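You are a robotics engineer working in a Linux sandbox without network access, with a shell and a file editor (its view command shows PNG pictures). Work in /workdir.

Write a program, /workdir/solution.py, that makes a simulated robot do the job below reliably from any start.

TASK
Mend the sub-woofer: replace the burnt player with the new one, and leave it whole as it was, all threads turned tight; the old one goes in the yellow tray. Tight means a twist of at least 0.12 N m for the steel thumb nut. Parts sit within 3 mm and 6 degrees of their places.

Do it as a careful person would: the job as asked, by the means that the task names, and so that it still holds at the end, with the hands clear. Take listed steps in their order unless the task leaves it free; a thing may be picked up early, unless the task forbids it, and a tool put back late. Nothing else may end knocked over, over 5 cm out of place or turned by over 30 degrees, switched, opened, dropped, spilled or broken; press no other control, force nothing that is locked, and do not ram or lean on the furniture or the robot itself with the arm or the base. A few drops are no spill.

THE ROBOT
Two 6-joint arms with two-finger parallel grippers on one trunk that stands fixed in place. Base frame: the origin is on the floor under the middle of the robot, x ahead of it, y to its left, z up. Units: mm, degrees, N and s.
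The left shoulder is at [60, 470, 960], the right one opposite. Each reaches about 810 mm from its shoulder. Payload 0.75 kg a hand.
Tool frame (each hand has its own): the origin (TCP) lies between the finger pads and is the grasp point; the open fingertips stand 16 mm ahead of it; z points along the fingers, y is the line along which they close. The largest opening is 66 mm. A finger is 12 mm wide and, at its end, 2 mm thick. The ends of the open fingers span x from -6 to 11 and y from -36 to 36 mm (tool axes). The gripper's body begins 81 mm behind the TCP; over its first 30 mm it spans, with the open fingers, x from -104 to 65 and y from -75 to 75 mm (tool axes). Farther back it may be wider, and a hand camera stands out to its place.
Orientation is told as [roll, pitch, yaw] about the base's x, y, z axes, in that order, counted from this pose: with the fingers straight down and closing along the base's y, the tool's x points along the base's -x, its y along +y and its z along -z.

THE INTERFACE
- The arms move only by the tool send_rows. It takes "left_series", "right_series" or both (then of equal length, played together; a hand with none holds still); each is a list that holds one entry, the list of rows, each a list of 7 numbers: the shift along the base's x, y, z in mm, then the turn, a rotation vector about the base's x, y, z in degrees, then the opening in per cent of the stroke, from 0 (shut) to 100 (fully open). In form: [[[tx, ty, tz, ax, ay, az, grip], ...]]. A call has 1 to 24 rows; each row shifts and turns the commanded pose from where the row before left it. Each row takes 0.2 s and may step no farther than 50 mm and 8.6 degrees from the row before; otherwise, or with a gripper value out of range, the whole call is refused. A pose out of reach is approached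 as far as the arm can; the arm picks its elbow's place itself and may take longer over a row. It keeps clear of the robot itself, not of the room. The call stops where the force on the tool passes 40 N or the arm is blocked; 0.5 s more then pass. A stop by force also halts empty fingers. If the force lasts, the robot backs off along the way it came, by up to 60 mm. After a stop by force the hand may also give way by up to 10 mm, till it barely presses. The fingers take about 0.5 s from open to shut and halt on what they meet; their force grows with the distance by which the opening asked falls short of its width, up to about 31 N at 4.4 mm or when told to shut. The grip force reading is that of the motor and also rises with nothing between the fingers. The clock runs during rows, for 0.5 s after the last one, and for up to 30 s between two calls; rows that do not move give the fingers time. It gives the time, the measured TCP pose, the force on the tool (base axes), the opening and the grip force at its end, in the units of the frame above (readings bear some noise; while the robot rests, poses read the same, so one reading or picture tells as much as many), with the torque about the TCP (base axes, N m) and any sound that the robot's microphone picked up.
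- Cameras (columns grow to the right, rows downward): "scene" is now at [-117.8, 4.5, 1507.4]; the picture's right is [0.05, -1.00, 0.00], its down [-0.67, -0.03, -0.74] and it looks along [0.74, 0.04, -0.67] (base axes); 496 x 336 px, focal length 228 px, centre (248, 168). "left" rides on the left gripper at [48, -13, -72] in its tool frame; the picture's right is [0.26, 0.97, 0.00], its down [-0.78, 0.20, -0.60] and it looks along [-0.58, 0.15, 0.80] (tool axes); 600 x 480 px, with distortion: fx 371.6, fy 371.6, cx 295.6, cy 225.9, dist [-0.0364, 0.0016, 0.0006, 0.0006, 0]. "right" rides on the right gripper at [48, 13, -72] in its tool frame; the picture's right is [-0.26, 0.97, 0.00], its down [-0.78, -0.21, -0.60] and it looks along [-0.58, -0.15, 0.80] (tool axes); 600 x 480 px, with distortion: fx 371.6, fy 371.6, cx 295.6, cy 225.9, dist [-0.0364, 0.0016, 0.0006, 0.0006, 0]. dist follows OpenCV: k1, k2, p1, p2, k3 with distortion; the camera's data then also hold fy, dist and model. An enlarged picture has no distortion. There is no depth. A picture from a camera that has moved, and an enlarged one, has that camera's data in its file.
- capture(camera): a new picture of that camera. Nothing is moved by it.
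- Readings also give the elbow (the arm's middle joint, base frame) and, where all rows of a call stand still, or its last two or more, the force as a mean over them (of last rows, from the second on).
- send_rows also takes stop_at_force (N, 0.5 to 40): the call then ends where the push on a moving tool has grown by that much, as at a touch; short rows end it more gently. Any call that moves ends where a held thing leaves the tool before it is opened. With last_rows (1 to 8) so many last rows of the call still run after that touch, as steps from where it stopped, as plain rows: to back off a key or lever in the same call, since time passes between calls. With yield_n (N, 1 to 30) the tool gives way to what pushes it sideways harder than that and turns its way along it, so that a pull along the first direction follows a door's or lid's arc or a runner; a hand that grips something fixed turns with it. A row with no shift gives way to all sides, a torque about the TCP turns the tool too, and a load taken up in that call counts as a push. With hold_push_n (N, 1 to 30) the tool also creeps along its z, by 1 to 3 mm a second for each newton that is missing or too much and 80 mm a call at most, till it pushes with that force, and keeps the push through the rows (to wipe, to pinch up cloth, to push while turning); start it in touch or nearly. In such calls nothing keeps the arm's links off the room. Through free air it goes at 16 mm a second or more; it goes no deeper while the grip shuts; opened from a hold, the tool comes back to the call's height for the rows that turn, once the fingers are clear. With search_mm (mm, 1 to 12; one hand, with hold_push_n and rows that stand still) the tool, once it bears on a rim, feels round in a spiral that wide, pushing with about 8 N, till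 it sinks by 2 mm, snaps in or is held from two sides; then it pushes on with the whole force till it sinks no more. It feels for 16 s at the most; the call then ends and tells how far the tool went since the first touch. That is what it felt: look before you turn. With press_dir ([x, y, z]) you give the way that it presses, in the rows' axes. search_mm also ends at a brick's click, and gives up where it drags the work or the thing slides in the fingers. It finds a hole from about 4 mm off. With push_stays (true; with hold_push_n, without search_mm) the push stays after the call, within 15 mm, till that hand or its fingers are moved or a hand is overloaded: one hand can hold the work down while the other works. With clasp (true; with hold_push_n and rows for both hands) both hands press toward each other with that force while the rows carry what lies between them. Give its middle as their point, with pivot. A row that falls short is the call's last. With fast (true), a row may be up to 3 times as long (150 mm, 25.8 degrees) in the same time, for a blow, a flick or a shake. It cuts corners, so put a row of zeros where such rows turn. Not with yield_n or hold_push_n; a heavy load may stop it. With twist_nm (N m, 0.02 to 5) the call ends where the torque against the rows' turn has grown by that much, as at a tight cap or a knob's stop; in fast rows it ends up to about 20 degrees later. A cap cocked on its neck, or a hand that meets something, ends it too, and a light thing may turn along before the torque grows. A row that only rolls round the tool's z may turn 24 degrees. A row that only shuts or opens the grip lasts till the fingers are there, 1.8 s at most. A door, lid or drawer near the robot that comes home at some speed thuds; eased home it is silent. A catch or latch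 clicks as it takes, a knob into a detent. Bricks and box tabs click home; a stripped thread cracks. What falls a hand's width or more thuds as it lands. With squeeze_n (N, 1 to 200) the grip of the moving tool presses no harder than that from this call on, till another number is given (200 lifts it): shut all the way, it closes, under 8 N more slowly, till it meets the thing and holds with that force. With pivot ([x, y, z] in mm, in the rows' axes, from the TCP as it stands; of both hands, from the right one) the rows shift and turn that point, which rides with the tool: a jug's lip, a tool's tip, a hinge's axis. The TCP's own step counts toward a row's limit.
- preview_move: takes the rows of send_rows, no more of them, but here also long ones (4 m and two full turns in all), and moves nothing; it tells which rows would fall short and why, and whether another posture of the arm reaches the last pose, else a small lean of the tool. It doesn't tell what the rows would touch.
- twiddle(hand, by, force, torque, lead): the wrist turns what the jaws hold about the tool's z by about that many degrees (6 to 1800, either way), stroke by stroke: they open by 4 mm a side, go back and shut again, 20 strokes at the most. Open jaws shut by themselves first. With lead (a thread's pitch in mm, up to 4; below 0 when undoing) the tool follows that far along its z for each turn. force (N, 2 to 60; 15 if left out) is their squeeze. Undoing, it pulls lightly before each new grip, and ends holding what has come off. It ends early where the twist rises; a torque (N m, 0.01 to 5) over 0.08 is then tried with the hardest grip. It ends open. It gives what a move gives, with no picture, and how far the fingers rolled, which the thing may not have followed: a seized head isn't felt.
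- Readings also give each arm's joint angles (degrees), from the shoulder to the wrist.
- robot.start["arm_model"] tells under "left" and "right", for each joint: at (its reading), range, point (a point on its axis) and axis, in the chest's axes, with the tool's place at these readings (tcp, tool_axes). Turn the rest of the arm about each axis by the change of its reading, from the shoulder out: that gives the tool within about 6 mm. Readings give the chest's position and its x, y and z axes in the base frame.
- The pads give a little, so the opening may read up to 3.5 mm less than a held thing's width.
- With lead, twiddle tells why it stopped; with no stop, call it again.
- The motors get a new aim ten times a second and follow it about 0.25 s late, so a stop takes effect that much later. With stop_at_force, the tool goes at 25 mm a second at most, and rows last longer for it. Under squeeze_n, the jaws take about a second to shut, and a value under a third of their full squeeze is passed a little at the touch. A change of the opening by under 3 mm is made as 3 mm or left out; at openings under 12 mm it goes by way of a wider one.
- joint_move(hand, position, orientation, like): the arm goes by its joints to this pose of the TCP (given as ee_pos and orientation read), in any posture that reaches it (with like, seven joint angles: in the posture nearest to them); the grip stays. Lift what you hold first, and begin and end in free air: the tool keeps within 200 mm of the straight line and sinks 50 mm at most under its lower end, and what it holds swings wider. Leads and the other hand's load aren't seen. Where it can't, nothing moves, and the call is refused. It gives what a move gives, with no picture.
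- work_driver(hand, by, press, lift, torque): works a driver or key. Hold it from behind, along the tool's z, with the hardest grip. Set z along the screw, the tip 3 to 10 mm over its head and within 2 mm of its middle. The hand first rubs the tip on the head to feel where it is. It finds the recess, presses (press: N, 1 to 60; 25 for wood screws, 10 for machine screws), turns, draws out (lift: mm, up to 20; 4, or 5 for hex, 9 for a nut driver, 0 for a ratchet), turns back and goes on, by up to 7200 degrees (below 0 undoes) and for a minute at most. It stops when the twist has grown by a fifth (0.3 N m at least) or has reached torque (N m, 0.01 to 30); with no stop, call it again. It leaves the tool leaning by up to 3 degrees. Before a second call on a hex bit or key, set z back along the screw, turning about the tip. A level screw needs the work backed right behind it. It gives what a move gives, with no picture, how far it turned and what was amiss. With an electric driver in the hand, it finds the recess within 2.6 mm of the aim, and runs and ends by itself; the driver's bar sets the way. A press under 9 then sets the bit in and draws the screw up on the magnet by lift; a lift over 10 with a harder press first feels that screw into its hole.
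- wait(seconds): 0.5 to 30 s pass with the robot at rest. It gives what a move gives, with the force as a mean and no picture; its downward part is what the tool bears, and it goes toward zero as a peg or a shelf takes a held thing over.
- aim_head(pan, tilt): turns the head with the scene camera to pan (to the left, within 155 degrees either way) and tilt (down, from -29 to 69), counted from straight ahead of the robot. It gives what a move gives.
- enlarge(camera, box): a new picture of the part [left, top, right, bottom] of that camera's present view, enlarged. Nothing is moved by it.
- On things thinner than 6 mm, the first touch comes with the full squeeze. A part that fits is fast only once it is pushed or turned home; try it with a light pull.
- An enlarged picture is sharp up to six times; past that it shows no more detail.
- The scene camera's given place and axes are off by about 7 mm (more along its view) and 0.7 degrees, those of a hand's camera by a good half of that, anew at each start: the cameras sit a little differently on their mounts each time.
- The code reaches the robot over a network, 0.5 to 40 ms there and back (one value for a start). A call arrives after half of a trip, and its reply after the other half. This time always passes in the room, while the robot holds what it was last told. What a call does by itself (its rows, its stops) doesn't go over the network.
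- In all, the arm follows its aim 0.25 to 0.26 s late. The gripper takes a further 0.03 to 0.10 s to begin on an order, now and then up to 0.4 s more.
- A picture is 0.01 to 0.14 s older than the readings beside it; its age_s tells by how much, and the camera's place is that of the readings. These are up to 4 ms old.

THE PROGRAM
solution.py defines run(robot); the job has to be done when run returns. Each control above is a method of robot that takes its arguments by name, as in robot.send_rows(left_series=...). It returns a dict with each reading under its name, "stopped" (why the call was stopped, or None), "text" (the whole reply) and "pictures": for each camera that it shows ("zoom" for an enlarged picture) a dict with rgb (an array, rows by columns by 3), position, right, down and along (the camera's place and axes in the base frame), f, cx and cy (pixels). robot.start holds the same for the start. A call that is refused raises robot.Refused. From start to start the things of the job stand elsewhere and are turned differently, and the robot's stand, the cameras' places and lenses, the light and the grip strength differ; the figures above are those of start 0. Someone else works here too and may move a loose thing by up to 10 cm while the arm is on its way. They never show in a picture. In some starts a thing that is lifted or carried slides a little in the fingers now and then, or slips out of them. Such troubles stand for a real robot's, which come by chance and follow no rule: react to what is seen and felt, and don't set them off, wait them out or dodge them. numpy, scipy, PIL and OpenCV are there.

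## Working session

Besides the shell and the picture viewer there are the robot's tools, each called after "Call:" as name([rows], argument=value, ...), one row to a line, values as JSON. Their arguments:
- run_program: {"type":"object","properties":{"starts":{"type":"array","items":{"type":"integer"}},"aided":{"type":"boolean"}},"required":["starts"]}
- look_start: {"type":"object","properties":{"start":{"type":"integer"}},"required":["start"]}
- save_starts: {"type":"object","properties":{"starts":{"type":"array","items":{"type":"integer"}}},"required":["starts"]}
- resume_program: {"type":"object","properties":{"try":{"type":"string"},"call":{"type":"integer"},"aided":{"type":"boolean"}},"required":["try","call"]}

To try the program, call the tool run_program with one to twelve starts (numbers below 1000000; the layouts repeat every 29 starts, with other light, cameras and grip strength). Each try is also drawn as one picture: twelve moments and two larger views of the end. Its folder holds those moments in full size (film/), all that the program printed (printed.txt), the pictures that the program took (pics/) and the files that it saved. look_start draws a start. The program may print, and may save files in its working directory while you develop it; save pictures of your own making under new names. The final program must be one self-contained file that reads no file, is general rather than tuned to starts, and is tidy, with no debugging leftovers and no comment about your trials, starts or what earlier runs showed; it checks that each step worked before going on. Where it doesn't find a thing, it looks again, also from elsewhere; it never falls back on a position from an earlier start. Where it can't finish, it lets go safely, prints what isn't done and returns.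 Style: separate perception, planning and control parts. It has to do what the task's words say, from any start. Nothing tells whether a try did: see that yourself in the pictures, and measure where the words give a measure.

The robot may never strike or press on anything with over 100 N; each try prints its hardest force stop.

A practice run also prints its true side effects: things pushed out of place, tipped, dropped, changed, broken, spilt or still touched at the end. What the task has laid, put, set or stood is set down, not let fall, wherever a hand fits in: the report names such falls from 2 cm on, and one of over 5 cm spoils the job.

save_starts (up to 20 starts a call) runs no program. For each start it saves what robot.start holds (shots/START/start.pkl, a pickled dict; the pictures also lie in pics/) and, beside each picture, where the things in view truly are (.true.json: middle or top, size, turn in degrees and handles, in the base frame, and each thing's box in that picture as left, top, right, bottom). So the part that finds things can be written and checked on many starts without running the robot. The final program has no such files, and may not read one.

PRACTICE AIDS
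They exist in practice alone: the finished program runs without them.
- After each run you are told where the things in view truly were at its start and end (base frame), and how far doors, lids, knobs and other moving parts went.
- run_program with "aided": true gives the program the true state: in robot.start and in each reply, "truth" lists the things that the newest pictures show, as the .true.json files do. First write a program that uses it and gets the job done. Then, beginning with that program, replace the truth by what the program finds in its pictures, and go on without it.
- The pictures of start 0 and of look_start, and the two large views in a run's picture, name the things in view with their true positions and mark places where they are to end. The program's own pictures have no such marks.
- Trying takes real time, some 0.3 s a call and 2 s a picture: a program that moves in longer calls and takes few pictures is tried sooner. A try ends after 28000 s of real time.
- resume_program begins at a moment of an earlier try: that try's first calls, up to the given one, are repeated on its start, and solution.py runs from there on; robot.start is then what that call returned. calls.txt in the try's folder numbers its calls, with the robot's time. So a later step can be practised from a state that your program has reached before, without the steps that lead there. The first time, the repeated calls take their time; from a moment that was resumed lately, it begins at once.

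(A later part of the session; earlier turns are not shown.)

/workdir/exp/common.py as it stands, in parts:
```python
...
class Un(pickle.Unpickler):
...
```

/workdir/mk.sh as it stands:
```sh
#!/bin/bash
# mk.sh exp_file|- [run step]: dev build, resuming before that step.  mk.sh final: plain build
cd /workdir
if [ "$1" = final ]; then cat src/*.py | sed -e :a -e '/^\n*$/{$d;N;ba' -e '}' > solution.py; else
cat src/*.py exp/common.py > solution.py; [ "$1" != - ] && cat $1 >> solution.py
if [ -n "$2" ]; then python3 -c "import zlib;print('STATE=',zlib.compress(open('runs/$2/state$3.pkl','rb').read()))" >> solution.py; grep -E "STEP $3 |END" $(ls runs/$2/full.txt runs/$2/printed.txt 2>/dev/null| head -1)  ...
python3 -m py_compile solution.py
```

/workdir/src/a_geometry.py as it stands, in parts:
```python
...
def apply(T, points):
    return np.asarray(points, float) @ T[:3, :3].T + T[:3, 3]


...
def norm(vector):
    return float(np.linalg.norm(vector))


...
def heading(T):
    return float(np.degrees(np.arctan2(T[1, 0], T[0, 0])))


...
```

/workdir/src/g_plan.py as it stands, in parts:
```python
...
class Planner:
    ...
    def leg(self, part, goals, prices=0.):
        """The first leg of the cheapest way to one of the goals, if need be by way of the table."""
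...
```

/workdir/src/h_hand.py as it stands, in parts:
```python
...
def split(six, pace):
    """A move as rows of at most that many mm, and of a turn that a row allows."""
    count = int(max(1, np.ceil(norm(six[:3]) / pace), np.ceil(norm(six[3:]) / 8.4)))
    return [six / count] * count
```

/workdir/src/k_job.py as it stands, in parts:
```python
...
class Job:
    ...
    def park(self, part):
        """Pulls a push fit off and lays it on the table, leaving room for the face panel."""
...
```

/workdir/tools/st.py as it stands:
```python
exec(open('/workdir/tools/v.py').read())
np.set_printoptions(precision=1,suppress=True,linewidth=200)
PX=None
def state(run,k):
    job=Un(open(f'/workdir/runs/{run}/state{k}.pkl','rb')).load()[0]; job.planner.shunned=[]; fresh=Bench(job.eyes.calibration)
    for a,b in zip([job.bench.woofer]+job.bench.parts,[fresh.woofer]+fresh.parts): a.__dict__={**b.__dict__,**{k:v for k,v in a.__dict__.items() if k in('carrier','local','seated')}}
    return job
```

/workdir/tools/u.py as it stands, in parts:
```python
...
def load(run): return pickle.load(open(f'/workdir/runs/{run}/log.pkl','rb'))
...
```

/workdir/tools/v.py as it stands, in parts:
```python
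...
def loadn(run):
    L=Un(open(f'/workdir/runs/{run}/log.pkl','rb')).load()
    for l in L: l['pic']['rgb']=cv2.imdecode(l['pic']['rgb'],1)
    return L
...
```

Call:
run_program(starts=[146,121,122,126,129,132,134,136,137,138,142,140], aided=true)

```text
start 146: the program ran to its end; ended at 1992 s after 1289 calls; force stops 0; side effects: none; picture: runs/055_start146/film.png
truly, at the start (base frame, mm): new player middle [567.0, -189.0, 756.0], turned 73.0 degrees; clamp frame middle [415.0, -88.0, 861.0], turned -90.0 degrees; sub-woofer face panel middle [445.0, -50.0, 870.0], turned -90.0 degrees; black control knob middle [369.0, -12.0, 890.0], turned -90.0 degrees; black control knob middle [405.0, -12.0, 890.0], turned -90.0 degrees; black control knob middle [441.0, -12.0, 890.0], turned -90.0 degrees; burnt player middle [415.0, -88.0, 866.0], turned -90.0 degrees; yellow tray top [404.0, -205.0, 744.0], turned 178.0 degrees; small sub-woofer middle [445.0, -50.0, 817.0], turned -90.0 degrees; yellow tray middle [404.0, -205.0, 751.0], turned 178.0 degrees
truly, at the end (base frame, mm): new player middle [417.0, -86.0, 866.0], turned -98.0 degrees; clamp frame middle [418.0, -87.0, 862.0], turned -98.0 degrees; steel thumb nut middle [469.0, -94.0, 870.0], turned 118.0 degrees; sub-woofer face panel middle [452.0, -53.0, 870.0], turned -98.0 degrees; black control knob middle [418.0, -9.0, 890.0], turned -108.0 degrees; black control knob middle [454.0, -15.0, 890.0], turned -99.0 degrees; burnt player middle [399.0, -207.0, 760.0], turned -92.0 degrees; yellow tray top [404.0, -205.0, 744.0], turned 178.0 degrees; yellow audio lead middle [333.0, 502.0, 742.0]; red audio lead middle [405.0, 515.0, 743.0]; front right speaker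 middle [525.0, 420.0, 792.0], turned -90.0 degrees; rear right speaker middle [525.0, 325.0, 792.0], turned -90.0 degrees; test player middle [525.0, 533.0, 777.0], turned -90.0 degrees; yellow tray middle [404.0, -205.0, 751.0], turned 178.0 degrees
1289 sx END

start 121: the program ran to its end; ended at 1934 s after 1207 calls; force stops 0; side effects: none; picture: runs/055_start121/film.png
truly, at the start (base frame, mm): new player middle [528.0, -114.0, 756.0], turned 152.0 degrees; sub-woofer face panel middle [445.0, 50.0, 870.0], turned -90.0 degrees; black control knob middle [369.0, 88.0, 890.0], turned -90.0 degrees; black control knob middle [441.0, 88.0, 890.0], turned -90.0 degrees; burnt player middle [415.0, 12.0, 866.0], turned -90.0 degrees; yellow tray top [383.0, -112.0, 744.0], turned -4.0 degrees; small sub-woofer middle [445.0, 50.0, 817.0], turned -90.0 degrees; yellow tray middle [383.0, -112.0, 751.0], turned -4.0 degrees; rear right speaker middle [525.0, 425.0, 792.0], turned -90.0 degrees
truly, at the end (base frame, mm): new player middle [409.0, 25.0, 866.0], turned -96.0 degrees; clamp frame middle [408.0, 26.0, 861.0], turned -96.0 degrees; sub-woofer face panel middle [443.0, 59.0, 870.0], turned -96.0 degrees; black control knob middle [372.0, 106.0, 890.0], turned -96.0 degrees; black control knob middle [407.0, 102.0, 890.0], turned -98.0 degrees; black control knob middle [443.0, 98.0, 890.0], turned -99.0 degrees; burnt player middle [384.0, -114.0, 760.0], turned -94.0 degrees; yellow tray top [383.0, -112.0, 744.0], turned -4.0 degrees; yellow audio lead middle [333.0, 602.0, 742.0]; rear right speaker middle [525.0, 425.0, 792.0], turned -90.0 degrees; front right speaker middle [525.0, 520.0, 792.0], turned -90.0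 degrees; red audio lead middle [405.0, 615.0, 743.0]
1207 sx END

start 122: the program ran to its end; ended at 1846 s after 1156 calls; force stops 0; side effects: none; picture: runs/055_start122/film.png
truly, at the start (base frame, mm): new player middle [496.0, -46.0, 756.0], turned -176.0 degrees; clamp frame middle [415.0, 62.0, 861.0], turned -90.0 degrees; sub-woofer face panel middle [445.0, 100.0, 870.0], turned -90.0 degrees; black control knob middle [369.0, 138.0, 890.0], turned -90.0 degrees; black control knob middle [405.0, 138.0, 890.0], turned -90.0 degrees; black control knob middle [441.0, 138.0, 890.0], turned -90.0 degrees; burnt player middle [415.0, 62.0, 866.0], turned -90.0 degrees; yellow tray top [363.0, -86.0, 744.0], turned -121.0 degrees; yellow tray middle [363.0, -86.0, 751.0], turned -121.0 degrees; small sub-woofer middle [445.0, 100.0, 817.0], turned -90.0 degrees
truly, at the end (base frame, mm): new player middle [410.0, 67.0, 866.0], turned -93.0 degrees; clamp frame middle [410.0, 67.0, 861.0], turned -93.0 degrees; sub-woofer face panel middle [443.0, 103.0, 870.0], turned -93.0 degrees; black control knob middle [369.0, 145.0, 890.0], turned -102.0 degrees; black control knob middle [405.0, 143.0, 890.0], turned -94.0 degrees; black control knob middle [441.0, 141.0, 890.0], turned -95.0 degrees; burnt player middle [361.0, -86.0, 760.0], turned 164.0 degrees; yellow tray top [363.0, -86.0, 744.0], turned -121.0 degrees; rear right speaker middle [525.0, 475.0, 792.0], turned -90.0 degrees; yellow audio lead middle [332.0, 653.0, 742.0]; front right speaker middle [525.0, 570.0, 792.0], turned -90.0 degrees; red audio lead middle [405.0, 665.0, 743.0]
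1156 sx END

start 126: the program ran to its end; ended at 1763 s after 1118 calls; force stops 0; side effects: none; picture: runs/055_start126/film.png
truly, at the start (base frame, mm): new player middle [605.0, -58.0, 756.0], turned -8.0 degrees; sub-woofer face panel middle [445.0, 50.0, 870.0], turned -90.0 degrees; black control knob middle [369.0, 88.0, 890.0], turned -90.0 degrees; black control knob middle [405.0, 88.0, 890.0], turned -90.0 degrees; black control knob middle [441.0, 88.0, 890.0], turned -90.0 degrees; burnt player middle [415.0, 12.0, 866.0], turned -90.0 degrees; yellow tray top [382.0, -148.0, 744.0], turned 13.0 degrees; small sub-woofer middle [445.0, 50.0, 817.0], turned -90.0 degrees; yellow tray middle [382.0, -148.0, 751.0], turned 13.0 degrees; rear right speaker middle [525.0, 425.0, 792.0], turned -90.0 degrees
truly, at the end (base frame, mm): new player middle [413.0, 25.0, 866.0], turned -96.0 degrees; clamp frame middle [412.0, 25.0, 861.0], turned -96.0 degrees; sub-woofer face panel middle [447.0, 59.0, 870.0], turned -96.0 degrees; black control knob middle [375.0, 105.0, 890.0], turned -96.0 degrees; black control knob middle [411.0, 101.0, 890.0], turned -96.0 degrees; black control knob middle [447.0, 97.0, 890.0], turned -96.0 degrees; burnt player middle [382.0, -149.0, 760.0], turned -78.0 degrees; yellow tray top [382.0, -148.0, 744.0], turned 13.0 degrees; yellow audio lead middle [333.0, 602.0, 742.0]; rear right speaker middle [525.0, 425.0, 792.0], turned -90.0 degrees; front right speaker middle [525.0, 520.0, 792.0], turned -90.0 degrees; red audio lead middle [405.0, 615.0, 743.0]
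1118 sx END

start 129: the program ran to its end; ended at 1960 s after 1279 calls; force stops 0; side effects: none; picture: runs/055_start129/film.png
truly, at the start (base frame, mm): new player middle [313.0, 151.0, 756.0], turned 76.0 degrees; clamp frame middle [415.0, -38.0, 861.0], turned -90.0 degrees; sub-woofer face panel middle [445.0, 0.0, 870.0], turned -90.0 degrees; black control knob middle [369.0, 38.0, 890.0], turned -90.0 degrees; black control knob middle [405.0, 38.0, 890.0], turned -90.0 degrees; burnt player middle [415.0, -38.0, 866.0], turned -90.0 degrees; yellow tray top [355.0, -202.0, 744.0], turned 134.0 degrees; small sub-woofer middle [445.0, 0.0, 817.0], turned -90.0 degrees; yellow tray middle [355.0, -202.0, 751.0], turned 134.0 degrees; rear right speaker middle [525.0, 375.0, 792.0], turned -90.0 degrees; sub-woofer leaflet middle [728.0, 108.0, 873.0], turned -78.0 degrees
truly, at the end (base frame, mm): new player middle [420.0, -42.0, 866.0], turned -84.0 degrees; clamp frame middle [419.0, -42.0, 861.0], turned -84.0 degrees; sub-woofer face panel middle [447.0, -2.0, 870.0], turned -84.0 degrees; black control knob middle [367.0, 29.0, 890.0], turned -84.0 degrees; black control knob middle [403.0, 32.0, 890.0], turned -86.0 degrees; black control knob middle [439.0, 35.0, 890.0], turned -85.0 degrees; burnt player middle [354.0, -204.0, 760.0], turned -136.0 degrees; yellow tray top [355.0, -202.0, 744.0], turned 134.0 degrees; yellow audio lead middle [333.0, 552.0, 742.0]; red audio lead middle [405.0, 565.0, 743.0]; front right speaker middle [525.0, 470.0, 792.0], turned -90.0 degrees; rear right speaker middle [525.0, 375.0, 792.0], turned -90.0 degrees; purple jack plug middle [280.0, 664.0, 746.0], turned -180.0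 degrees; yellow tray middle [355.0, -202.0, 751.0], turned 134.0 degrees; test player middle [525.0, 583.0, 777.0], turned -90.0 degrees
1279 sx END

start 132: the program ran to its end; ended at 1937 s after 1225 calls; force stops 0; side effects: none; picture: runs/055_start132/film.png
truly, at the start (base frame, mm): new player middle [442.0, -141.0, 756.0], turned -19.0 degrees; clamp frame middle [415.0, 12.0, 861.0], turned -90.0 degrees; sub-woofer face panel middle [445.0, 50.0, 870.0], turned -90.0 degrees; black control knob middle [369.0, 88.0, 890.0], turned -90.0 degrees; black control knob middle [405.0, 88.0, 890.0], turned -90.0 degrees; black control knob middle [441.0, 88.0, 890.0], turned -90.0 degrees; burnt player middle [415.0, 12.0, 866.0], turned -90.0 degrees; yellow tray top [304.0, -154.0, 744.0], turned -79.0 degrees; yellow tray middle [304.0, -154.0, 751.0], turned -79.0 degrees; small sub-woofer middle [445.0, 50.0, 817.0], turned -90.0 degrees
truly, at the end (base frame, mm): new player middle [412.0, 27.0, 866.0], turned -96.0 degrees; clamp frame middle [411.0, 28.0, 861.0], turned -96.0 degrees; sub-woofer face panel middle [446.0, 61.0, 870.0], turned -96.0 degrees; black control knob middle [374.0, 107.0, 890.0], turned -96.0 degrees; black control knob middle [410.0, 103.0, 890.0], turned -97.0 degrees; black control knob middle [446.0, 100.0, 890.0], turned -97.0 degrees; burnt player middle [302.0, -155.0, 760.0], turned -168.0 degrees; yellow tray top [304.0, -154.0, 744.0], turned -79.0 degrees; yellow audio lead middle [333.0, 602.0, 742.0]; rear right speaker middle [525.0, 425.0, 792.0], turned -90.0 degrees; front right speaker middle [525.0, 520.0, 792.0], turned -90.0 degrees; red audio lead middle [405.0, 615.0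, 743.0]; yellow tray middle [304.0, -154.0, 751.0], turned -79.0 degrees
550 s10   ** MISHAP the new player does not go into its place ['attempt', 'insert', 'mate']
1225 sx END

start 134: the program ran to its end; ended at 1932 s after 1186 calls; force stops 0; side effects: none; picture: runs/055_start134/film.png
truly, at the start (base frame, mm): new player middle [550.0, -161.0, 756.0], turned -137.0 degrees; sub-woofer face panel middle [445.0, 0.0, 870.0], turned -90.0 degrees; burnt player middle [415.0, -38.0, 866.0], turned -90.0 degrees; yellow tray top [340.0, -204.0, 744.0], turned -88.0 degrees; yellow tray middle [340.0, -204.0, 751.0], turned -88.0 degrees; yellow jack plug middle [350.0, 663.0, 746.0], turned -1.0 degrees; red jack plug middle [387.0, 663.0, 746.0], turned -180.0 degrees; yellow jack plug middle [315.0, 663.0, 746.0], turned -178.0 degrees; red jack plug middle [423.0, 663.0, 746.0], turned -1.0 degrees; small sub-woofer middle [445.0, 0.0, 817.0], turned -90.0 degrees; red audio lead middle [405.0, 565.0, 743.0]; yellow audio lead middle [333.0, 552.0, 742.0]; test player middle [525.0, 583.0, 777.0], turned -90.0 degrees; test amplifier middle [525.0, 788.0, 777.0], turned -90.0 degrees; front right speaker middle [525.0, 470.0, 792.0], turned -90.0 degrees; rear left speaker middle [525.0, 980.0, 792.0], turned -90.0 degrees
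truly, at the end (base frame, mm): new player middle [420.0, -44.0, 866.0], turned -87.0 degrees; clamp frame middle [420.0, -44.0, 861.0], turned -86.0 degrees; steel thumb nut middle [474.0, -41.0, 870.0], turned -118.0 degrees; sub-woofer face panel middle [448.0, -4.0, 870.0], turned -86.0 degrees; black control knob middle [370.0, 29.0, 890.0], turned -85.0 degrees; black control knob middle [406.0, 31.0, 890.0], turned -87.0 degrees; black control knob middle [442.0, 33.0, 890.0], turned -112.0 degrees; burnt player middle [338.0, -201.0, 760.0], turned 2.0 degrees; yellow tray top [340.0, -204.0, 744.0], turned -88.0 degrees; yellow audio lead middle [333.0, 552.0, 742.0]; red audio lead middle [405.0, 565.0, 743.0]; front right speaker middle [525.0, 470.0, 792.0], turned -90.0 degrees; rear right speaker middle [525.0, 375.0, 792.0], turned -90.0 degrees; yellow tray middle [340.0, -204.0, 751.0], turned -88.0 degrees; test player middle [525.0, 583.0, 777.0], turned -90.0 degrees
1186 sx END

start 136: the program ran to its end; ended at 1905 s after 1228 calls; force stops 0; side effects: none; picture: runs/055_start136/film.png
truly, at the start (base frame, mm): new player middle [482.0, -47.0, 756.0], turned 79.0 degrees; sub-woofer face panel middle [495.0, 100.0, 870.0], turned -90.0 degrees; black control knob middle [419.0, 138.0, 890.0], turned -90.0 degrees; black control knob middle [455.0, 138.0, 890.0], turned -90.0 degrees; black control knob middle [491.0, 138.0, 890.0], turned -90.0 degrees; burnt player middle [465.0, 62.0, 866.0], turned -90.0 degrees; yellow tray top [354.0, -91.0, 744.0], turned -111.0 degrees; small sub-woofer middle [495.0, 100.0, 817.0], turned -90.0 degrees; yellow tray middle [354.0, -91.0, 751.0], turned -111.0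 degrees; rear right speaker middle [575.0, 475.0, 792.0], turned -90.0 degrees; sub-woofer leaflet middle [765.0, 258.0, 873.0], turned -93.0 degrees
truly, at the end (base frame, mm): new player middle [463.0, 72.0, 866.0], turned -96.0 degrees; clamp frame middle [462.0, 72.0, 861.0], turned -96.0 degrees; sub-woofer face panel middle [496.0, 107.0, 870.0], turned -96.0 degrees; black control knob middle [424.0, 152.0, 890.0], turned -96.0 degrees; black control knob middle [460.0, 148.0, 890.0], turned -97.0 degrees; black control knob middle [496.0, 145.0, 890.0], turned -96.0 degrees; burnt player middle [353.0, -89.0, 760.0], turned 174.0 degrees; yellow tray top [354.0, -91.0, 744.0], turned -111.0 degrees; yellow audio lead middle [383.0, 652.0, 742.0]; rear right speaker middle [575.0, 475.0, 792.0], turned -90.0 degrees
1228 sx END

start 137: the program ran to its end; ended at 1778 s after 1137 calls; force stops 0; side effects: none; picture: runs/055_start137/film.png
truly, at the start (base frame, mm): new player middle [483.0, -175.0, 756.0], turned -75.0 degrees; sub-woofer face panel middle [445.0, 0.0, 870.0], turned -90.0 degrees; black control knob middle [369.0, 38.0, 890.0], turned -90.0 degrees; black control knob middle [405.0, 38.0, 890.0], turned -90.0 degrees; black control knob middle [441.0, 38.0, 890.0], turned -90.0 degrees; burnt player middle [415.0, -38.0, 866.0], turned -90.0 degrees; yellow tray top [353.0, -197.0, 744.0], turned -102.0 degrees; small sub-woofer middle [445.0, 0.0, 817.0], turned -90.0 degrees; yellow tray middle [353.0, -197.0, 751.0], turned -102.0 degrees; sub-woofer leaflet middle [706.0, 98.0, 873.0], turned -96.0 degrees; rear right speaker middle [525.0, 375.0, 792.0], turned -90.0 degrees
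truly, at the end (base frame, mm): new player middle [418.0, -43.0, 866.0], turned -85.0 degrees; clamp frame middle [417.0, -43.0, 861.0], turned -85.0 degrees; sub-woofer face panel middle [444.0, -3.0, 870.0], turned -85.0 degrees; black control knob middle [365.0, 28.0, 890.0], turned -84.0 degrees; black control knob middle [401.0, 31.0, 890.0], turned -84.0 degrees; black control knob middle [437.0, 35.0, 890.0], turned -85.0 degrees; burnt player middle [351.0, -199.0, 760.0], turned -12.0 degrees; yellow tray top [353.0, -197.0, 744.0], turned -102.0 degrees; yellow audio lead middle [332.0, 553.0, 742.0]; red audio lead middle [405.0, 565.0, 743.0]; front right speaker middle [525.0, 470.0, 792.0], turned -90.0 degrees; rear right speaker middle [525.0, 375.0, 792.0], turned -90.0 degrees; purple jack plug middle [280.0, 664.0, 746.0], turned -180.0 degrees; yellow jack plug middle [314.0, 664.0, 746.0], turned -178.0 degrees; yellow tray middle [353.0, -197.0, 751.0], turned -102.0 degrees; yellow jack plug middle [350.0, 664.0, 746.0], turned -1.0 degrees
1137 sx END

start 138: the program ran to its end; ended at 1965 s after 1240 calls; force stops 0; side effects: none; picture: runs/055_start138/film.png
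truly, at the start (base frame, mm): new player middle [500.0, -146.0, 756.0], turned 23.0 degrees; sub-woofer face panel middle [445.0, 0.0, 870.0], turned -90.0 degrees; black control knob middle [369.0, 38.0, 890.0], turned -90.0 degrees; black control knob middle [405.0, 38.0, 890.0], turned -90.0 degrees; black control knob middle [441.0, 38.0, 890.0], turned -90.0 degrees; burnt player middle [415.0, -38.0, 866.0], turned -90.0 degrees; yellow tray top [330.0, -199.0, 744.0], turned -79.0 degrees; small sub-woofer middle [445.0, 0.0, 817.0], turned -90.0 degrees; yellow tray middle [330.0, -199.0, 751.0], turned -79.0 degrees; rear right speaker middle [525.0, 375.0, 792.0], turned -90.0 degrees; sub-woofer leaflet middle [719.0, 78.0, 873.0], turned -90.0 degrees
truly, at the end (base frame, mm): new player middle [417.0, -42.0, 866.0], turned -85.0 degrees; clamp frame middle [416.0, -42.0, 861.0], turned -85.0 degrees; sub-woofer face panel middle [444.0, -2.0, 870.0], turned -85.0 degrees; black control knob middle [365.0, 30.0, 890.0], turned -86.0 degrees; black control knob middle [401.0, 33.0, 890.0], turned -86.0 degrees; black control knob middle [437.0, 35.0, 890.0], turned -85.0 degrees; burnt player middle [329.0, -200.0, 760.0], turned 12.0 degrees; yellow tray top [330.0, -199.0, 744.0], turned -79.0 degrees; yellow audio lead middle [333.0, 552.0, 742.0]; red audio lead middle [405.0, 565.0, 743.0]; front right speaker middle [525.0, 470.0, 792.0], turned -90.0 degrees; rear right speaker middle [525.0, 375.0, 792.0], turned -90.0 degrees; purple jack plug middle [280.0, 664.0, 746.0], turned -180.0 degrees; yellow jack plug middle [315.0, 663.0, 746.0], turned -178.0 degrees; yellow tray middle [330.0, -199.0, 751.0], turned -79.0 degrees; yellow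 jack plug middle [350.0, 663.0, 746.0], turned -1.0 degrees
1240 sx END

start 142: the program ran to its end; ended at 1830 s after 1169 calls; force stops 0; side effects: none; picture: runs/055_start142/film.png
truly, at the start (base frame, mm): new player middle [520.0, -78.0, 756.0], turned 116.0 degrees; sub-woofer face panel middle [495.0, 100.0, 870.0], turned -90.0 degrees; black control knob middle [419.0, 138.0, 890.0], turned -90.0 degrees; black control knob middle [455.0, 138.0, 890.0], turned -90.0 degrees; black control knob middle [491.0, 138.0, 890.0], turned -90.0 degrees; burnt player middle [465.0, 62.0, 866.0], turned -90.0 degrees; yellow tray top [316.0, -6.0, 744.0], turned -99.0 degrees; yellow tray middle [316.0, -6.0, 751.0], turned -99.0 degrees; small sub-woofer middle [495.0, 100.0, 817.0], turned -90.0 degrees
truly, at the end (base frame, mm): new player middle [461.0, 75.0, 866.0], turned -97.0 degrees; clamp frame middle [460.0, 75.0, 861.0], turned -97.0 degrees; sub-woofer face panel middle [495.0, 108.0, 870.0], turned -97.0 degrees; black control knob middle [424.0, 155.0, 890.0], turned -97.0 degrees; black control knob middle [460.0, 151.0, 890.0], turned -97.0 degrees; black control knob middle [496.0, 147.0, 890.0], turned -102.0 degrees; burnt player middle [315.0, -6.0, 760.0], turned 170.0 degrees; yellow tray top [316.0, -6.0, 744.0], turned -99.0 degrees; yellow audio lead middle [382.0, 653.0, 742.0]; rear right speaker middle [575.0, 475.0, 792.0], turned -90.0 degrees
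1169 sx END

start 140: the program ran to its end; ended at 1752 s after 1139 calls; force stops 0; side effects: none; picture: runs/055_start140/film.png
truly, at the start (base frame, mm): new player middle [500.0, -54.0, 756.0], turned 34.0 degrees; clamp frame middle [365.0, 62.0, 861.0], turned -90.0 degrees; sub-woofer face panel middle [395.0, 100.0, 870.0], turned -90.0 degrees; black control knob middle [319.0, 138.0, 890.0], turned -90.0 degrees; black control knob middle [355.0, 138.0, 890.0], turned -90.0 degrees; black control knob middle [391.0, 138.0, 890.0], turned -90.0 degrees; burnt player middle [365.0, 62.0, 866.0], turned -90.0 degrees; yellow tray top [340.0, -92.0, 744.0], turned 93.0 degrees; yellow tray middle [340.0, -92.0, 751.0], turned 93.0 degrees; small sub-woofer middle [395.0, 100.0, 817.0], turned -90.0 degrees
truly, at the end (base frame, mm): new player middle [365.0, 56.0, 866.0], turned -89.0 degrees; clamp frame middle [365.0, 56.0, 861.0], turned -88.0 degrees; steel thumb nut middle [313.0, 54.0, 870.0], turned -62.0 degrees; steel thumb nut middle [419.0, 57.0, 870.0], turned 169.0 degrees; sub-woofer face panel middle [395.0, 94.0, 870.0], turned -88.0 degrees; black control knob middle [318.0, 130.0, 890.0], turned -88.0 degrees; black control knob middle [354.0, 131.0, 890.0], turned -88.0 degrees; black control knob middle [390.0, 132.0, 890.0], turned -106.0 degrees; burnt player middle [340.0, -98.0, 760.0], turned -177.0 degrees; yellow tray top [340.0, -92.0, 744.0], turned 93.0 degrees; rear right speaker middle [475.0, 475.0, 792.0], turned -90.0 degrees; front right speaker middle [475.0, 570.0, 792.0], turned -90.0 degrees; yellow audio lead middle [283.0, 652.0, 742.0]; red audio lead middle [355.0, 665.0, 743.0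]
1139 sx END
```

```bash
cd /workdir; tail -25 runs/055_start134/full.txt | cut -c1-160; grep -c snap runs/055_start*/rows.txt; grep -n snap runs/055_start134/* 2>/dev/null | cut -c1-150 | head
```

```text
1086 1803   see knob 2 0.77 [-2.7  0.4  2.7 -0. ]
1088 1808   see knob 2 0.66 [ 0.4 -0.6  0.2  0. ]
1093 1815   load m0.50 n123 [-0.3 -0.2  0.5  0.9  0.2 -0. ] w 17.2
1099 1821   pull (5, 16, 8) True Fmin -4.8 w 17.2
1102 1827   load m0.48 n124 [-0.1  0.1  0.  -0.2 -0.3  0. ] w 17.2
1110 1837   sink left 1.6 xy [-0.1  0.3] F [ 0.3  0.3 10.7]
1114 1840   ! None heard: snap
1114 1840   press True F [-2.8  3.3 19. ] dz -1.0 strain -13
1118 1845   see knob 2 0.77 [-0.4  0.1  0.9  0. ]
1118 1845   seat knob 2 [-0.2 -0.1  1.4  0.   0.   0.3]
1118 1845 STEP 19 press knob 3 home
1120 1848   see knob 3 0.76 [-2.6  0.6  3.3  0. ]
1122 1852   see knob 3 0.63 [ 0.8 -0.6  0.5  0. ]
1126 1858   load m0.46 n120 [-1.2 -0.2  0.4  0.7  0.3 -0.1] w 17.2
1132 1864   pull (5, 16, 8) True Fmin -5.6 w 17.2
1135 1870   load m0.57 n112 [-0.2  0.2  0.4 -0.2  0.1  0.1] w 16.8
1144 1882   sink left 1.5 xy [0.  0.6] F [ 0.8 -0.5  7.7]
1150 1887   ! None heard: snap
1150 1887   press True F [ 1.1 -2.4 21.4] dz -0.8 strain -19
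1154 1892   see knob 3 0.76 [-0.4  0.2  0.5  0. ]
1154 1892   seat knob 3 [-0.5 -0.1  1.   0.   0.   0.4]
1154 1892 STEP 20 slide the sub-woofer back
1156 1892   see yellow tray 0.74 [-2.2  2.3  2.1  0.1]
1185 1927   sight m0.80 n1095 [-2.7 -0.8 -0.   3.6]
1186 1932 END
runs/055_start121/rows.txt:4
runs/055_start122/rows.txt:4
runs/055_start126/rows.txt:4
runs/055_start129/rows.txt:4
runs/055_start132/rows.txt:4
runs/055_start134/rows.txt:4
runs/055_start136/rows.txt:4
runs/055_start137/rows.txt:4
runs/055_start138/rows.txt:4
runs/055_start140/rows.txt:4
runs/055_start142/rows.txt:4
runs/055_start146/rows.txt:4
runs/055_start134/full.txt:140:1045 1745   ! None heard: snap
runs/055_start134/full.txt:151:1080 1795   ! None heard: snap
runs/055_start134/full.txt:162:1114 1840   ! None heard: snap
runs/055_start134/full.txt:173:1150 1887   ! None heard: snap
runs/055_start134/rows.txt:892:1045 1745.0 l 2 [-0.5  0.5 -3.   0.3  0.2  0. ] tip [ 62.5  -1.8 142.8] F [ 6.4 -6.7 22. ] Tz -0.09 w 57.3 lag [ -4.4  
runs/055_start134/rows.txt:921:1080 1794.9 l 2 [-0.6  1.  -3.   0.4  0.2  0. ] tip [-75.4  38.  148.1] F [ 1.2 -2.  21.2] Tz -0.03 w 17.2 lag [ -2.3  
runs/055_start134/rows.txt:949:1114 1840.5 l 2 [-0.6  0.8 -3.   0.3  0.2  0. ] tip [-37.3  37.9 147.4] F [-2.8  3.3 19. ] Tz -0.08 w 17.2 lag [ -2.4  
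runs/055_start134/rows.txt:979:1150 1887.2 l 2 [-0.7  0.8 -3.   0.3  0.3  0. ] tip [ -1.5  38.  148.2] F [ 1.1 -2.4 21.4] Tz -0.07 w 16.8 lag [ -3.9  
runs/055_start134/solution.py:1545:        """Presses down with up to that force; tells whether something has snapped home."""
runs/055_start134/solution.py:1546:        while self.force[2] < force and norm(self.force) < 35 and self.strain > -60 and "snap" not in self.sounds:
```

View /workdir/runs/055_start146/film.png

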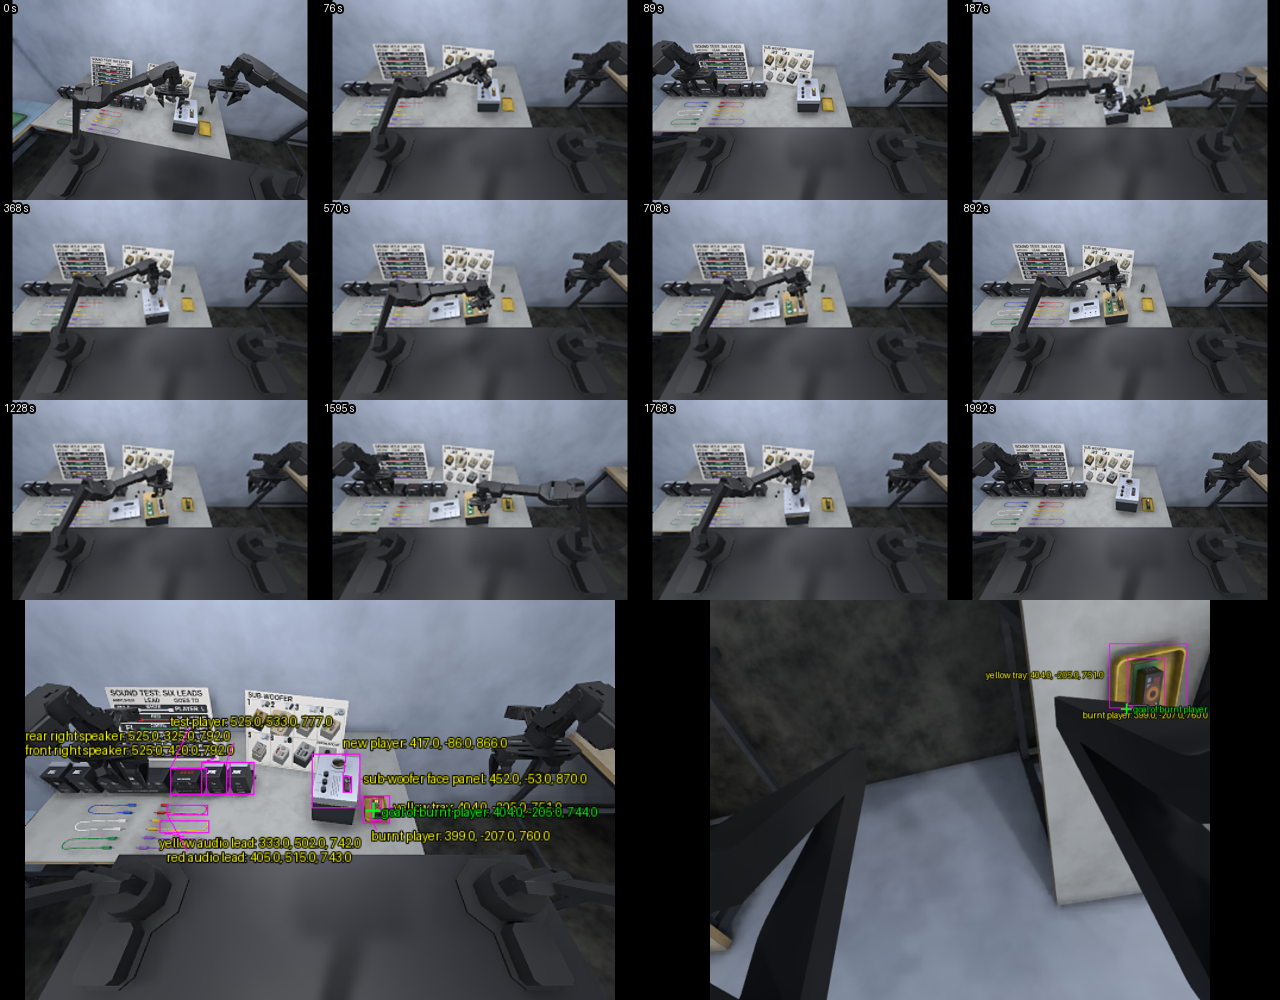

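```bash
cd /workdir && cat tools/nuts.py | head -30; cat > /tmp/t4.py <<'E'
exec(open('/workdir/tools/st.py').read())
for f in sorted(glob.glob('/workdir/runs/055_*/state20.pkl')):
    r=f.split('/')[-2]; job=Un(open(f,'rb')).load()[0]
    print(r,[round(heading(k.leg.stance)) for k in job.bench.knobs],[k.leg.makeshift for k in job.bench.knobs])
E
python3 /tmp/t4.py
```

```text
exec(open('/workdir/tools/v.py').read())
for run in sys.argv[1:]:
    L=loadn(run); out={0:[],1:[]}
    for l in L:
        k=int(l['tag'].split(':')[0]) if l['tag'][0].isdigit() else -1
        if k in(6,13,14,15) and l['truth'] and 'box' in l:
            by=[t['yaw'] for t in l['truth'] if t['name'].startswith('small sub') and 'yaw' in t]
            for t in l['truth']:
                if 'nut' in t['name'] and 'centre' in t and by and 869<t['centre'][2]<872:
                    i=int(apply(inv(l['box']),t['centre'])[0]>-30); s='%d:%.1f/%d'%(k,t['centre'][2],wrap(t['yaw']-by[0],360))
                    if not out[i] or out[i][-1]!=s and (k>6): out[i].append(s)
    for i in(0,1): print(run[9:],i+1,*out[i][:1],'..',*out[i][-8:])
055_start121 [0, 0, 0] [np.float64(0.0), np.float64(0.0), np.float64(0.0)]
055_start122 [0, 0, 0] [np.float64(0.0), np.float64(0.0), np.float64(0.0)]
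055_start126 [0, 0, 0] [np.float64(0.0), np.float64(0.0), np.float64(0.0)]
055_start129 [0, 0, 0] [np.float64(0.0), np.float64(0.0), np.float64(0.0)]
055_start132 [0, 0, 0] [np.float64(0.0), np.float64(0.0), np.float64(0.0)]
055_start134 [0, 0, 0] [np.float64(0.0), np.float64(0.0), np.float64(0.0)]
055_start136 [0, 0, 0] [np.float64(0.0), np.float64(0.0), np.float64(0.0)]
055_start137 [0, 0, 0] [np.float64(0.0), np.float64(0.0), np.float64(0.0)]
055_start138 [0, 0, 0] [np.float64(0.0), np.float64(0.0), np.float64(0.0)]
055_start140 [0, 0, 0] [np.float64(0.0), np.float64(0.0), np.float64(0.0)]
055_start142 [0, 0, 0] [np.float64(0.0), np.float64(0.0), np.float64(0.0)]
055_start146 [0, 0, 0] [np.float64(0.0), np.float64(0.0), np.float64(0.0)]
```

```bash
cd /workdir && cat > tools/knobs.py <<'E'
exec(open('/workdir/tools/st.py').read())
for arg in sys.argv[1:]:
    run,k=arg.split(':'); k=int(k)-1; L=loadn(run); j=state(run,5); kn=j.bench.knobs[k]; park=kn.pose
    print(run,'park',park[:2,3],round(heading(park)-90)); last=None
    for l in L:
        if not l['truth'] or 'box' not in l: continue
        seat=apply(l['box'],kn.seat[:3,3])
        c=[t for t in l['truth'] if 'knob' in t['name'] and 'centre' in t and min(norm(np.array(t['centre'][:2])-seat[:2]),norm(np.array(t['centre'][:2])-park[:2,3]))<15]
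        if c:
            t=c[0]; s=(round(t['yaw']/2),round(t['centre'][2]/3))
            if s!=last: print('  ',l['n'],l['tag'][:3],np.round(t['centre']),round(t['yaw']),end=';'); last=s
    print()
E
python3 tools/knobs.py 055_start134:3 055_start140:3 055_start146:2 055_start122:1
```

```text
055_start134 park [551.7 183.8] -111
   19 0:l [441.  38. 890.] -90;   88 1:l [352. 112. 890.] -80;   174 4:l [543. 192. 762.] -110;   185 4:l [548. 187. 747.] -111;   1135 19: [361.  98. 918.] -109;   1154 19: [356.  95. 890.] -108;   1185 20: [442.  33. 890.] -112;
055_start140 park [340.7 408.8] -148
   11 0:l [391. 138. 890.] -90;   67 1:l [382. 147. 890.] -89;   157 4:l [340. 411. 770.] -149;   165 4:l [344. 408. 747.] -171;   1123 19: [390. 138. 920.] -107;   1138 19: [390. 132. 890.] -106;
055_start146 park [491.2 198.2] -170
   11 0:r [405. -12. 890.] -90;   86 2:l [305.  75. 890.] -80;   209 3:l [482. 205. 763.] 166;   219 3:l [486. 200. 747.] 166;   1195 18: [486. 200. 748.] 167;   1205 18: [297.  67. 917.] -93;   1222 18: [301.  67. 890.] -94;
055_start122 park [461.8 318.3] -120
   11 0:l [369. 138. 890.] -90;   72 1:l [329. 171. 890.] -89;   78 2:l [329. 171. 890.] -90;   95 2:l [460. 324. 768.] -120;   104 2:l [464. 320. 747.] -120;   1040 17: [334. 159. 921.] -97;   1055 17: [336. 154. 890.] -99;   1155 20: [369. 145. 890.] -102;
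```

```bash
cd /workdir && ./mk.sh final && python3 -m pyflakes solution.py; python3 -c "import solution; print(solution.run)"; wc solution.py; head -30 solution.py; grep -n "print(\|open(\|truth\|pickle" solution.py
```

```text
<function run at 0x7f238fcd5bc0>
  2337  13736 114672 solution.py
"""Mends a sub-woofer: takes off its knobs, face panel, thumb nuts and clamp frame, puts the burnt
player in the yellow tray, fits the new one, and builds it all up again.

Perception fits edge models of the parts to the pictures; the same fits gauge the arms' errors.
Planning picks arms, grasps and parking places on a height map of the table.
Control moves the hands by sight and by touch. The job, at the end of the file, ties them together."""
import re
from contextlib import contextmanager, suppress
from copy import copy

import cv2
import numpy as np
from scipy.spatial import cKDTree
from scipy.spatial.transform import Rotation

# ======================================================================================
# Geometry: poses are 4 x 4 matrices, lengths are in mm and angles in degrees
# ======================================================================================

UP = np.array([0., 0., 1.])
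FINGERS_DOWN = np.diag([-1., 1., -1.])


def pose(rotation=None, place=(0, 0, 0)):
    T = np.eye(4)
    T[:3, 3] = place
    if rotation is not None:
        T[:3, :3] = rotation
    return T
2336:            print(f"Stopped: {trouble}. Not done: {'; '.join(name for name, _, _ in steps[index:])}.")
python3.13: No module named pyflakes
```

```bash
cd /workdir && ls runs | tail -3 && ./mk.sh final && python3 -c "import solution; print(solution.run)" && cat src/*.py | diff -q - solution.py; wc -l solution.py; tail -14 solution.py
```

```text
055_start140
055_start142
055_start146
<function run at 0x7f665f9d9bc0>
2337 solution.py
        for hand in self.hands.values():
            hand.retire()


def run(robot):
    job = Job(robot)
    steps = job.steps()
    for index, (_, step, arguments) in enumerate(steps):
        try:
            job.attempt(step, *arguments)
        except Exception as trouble:
            job.give_up()
            print(f"Stopped: {trouble}. Not done: {'; '.join(name for name, _, _ in steps[index:])}.")
            return
```

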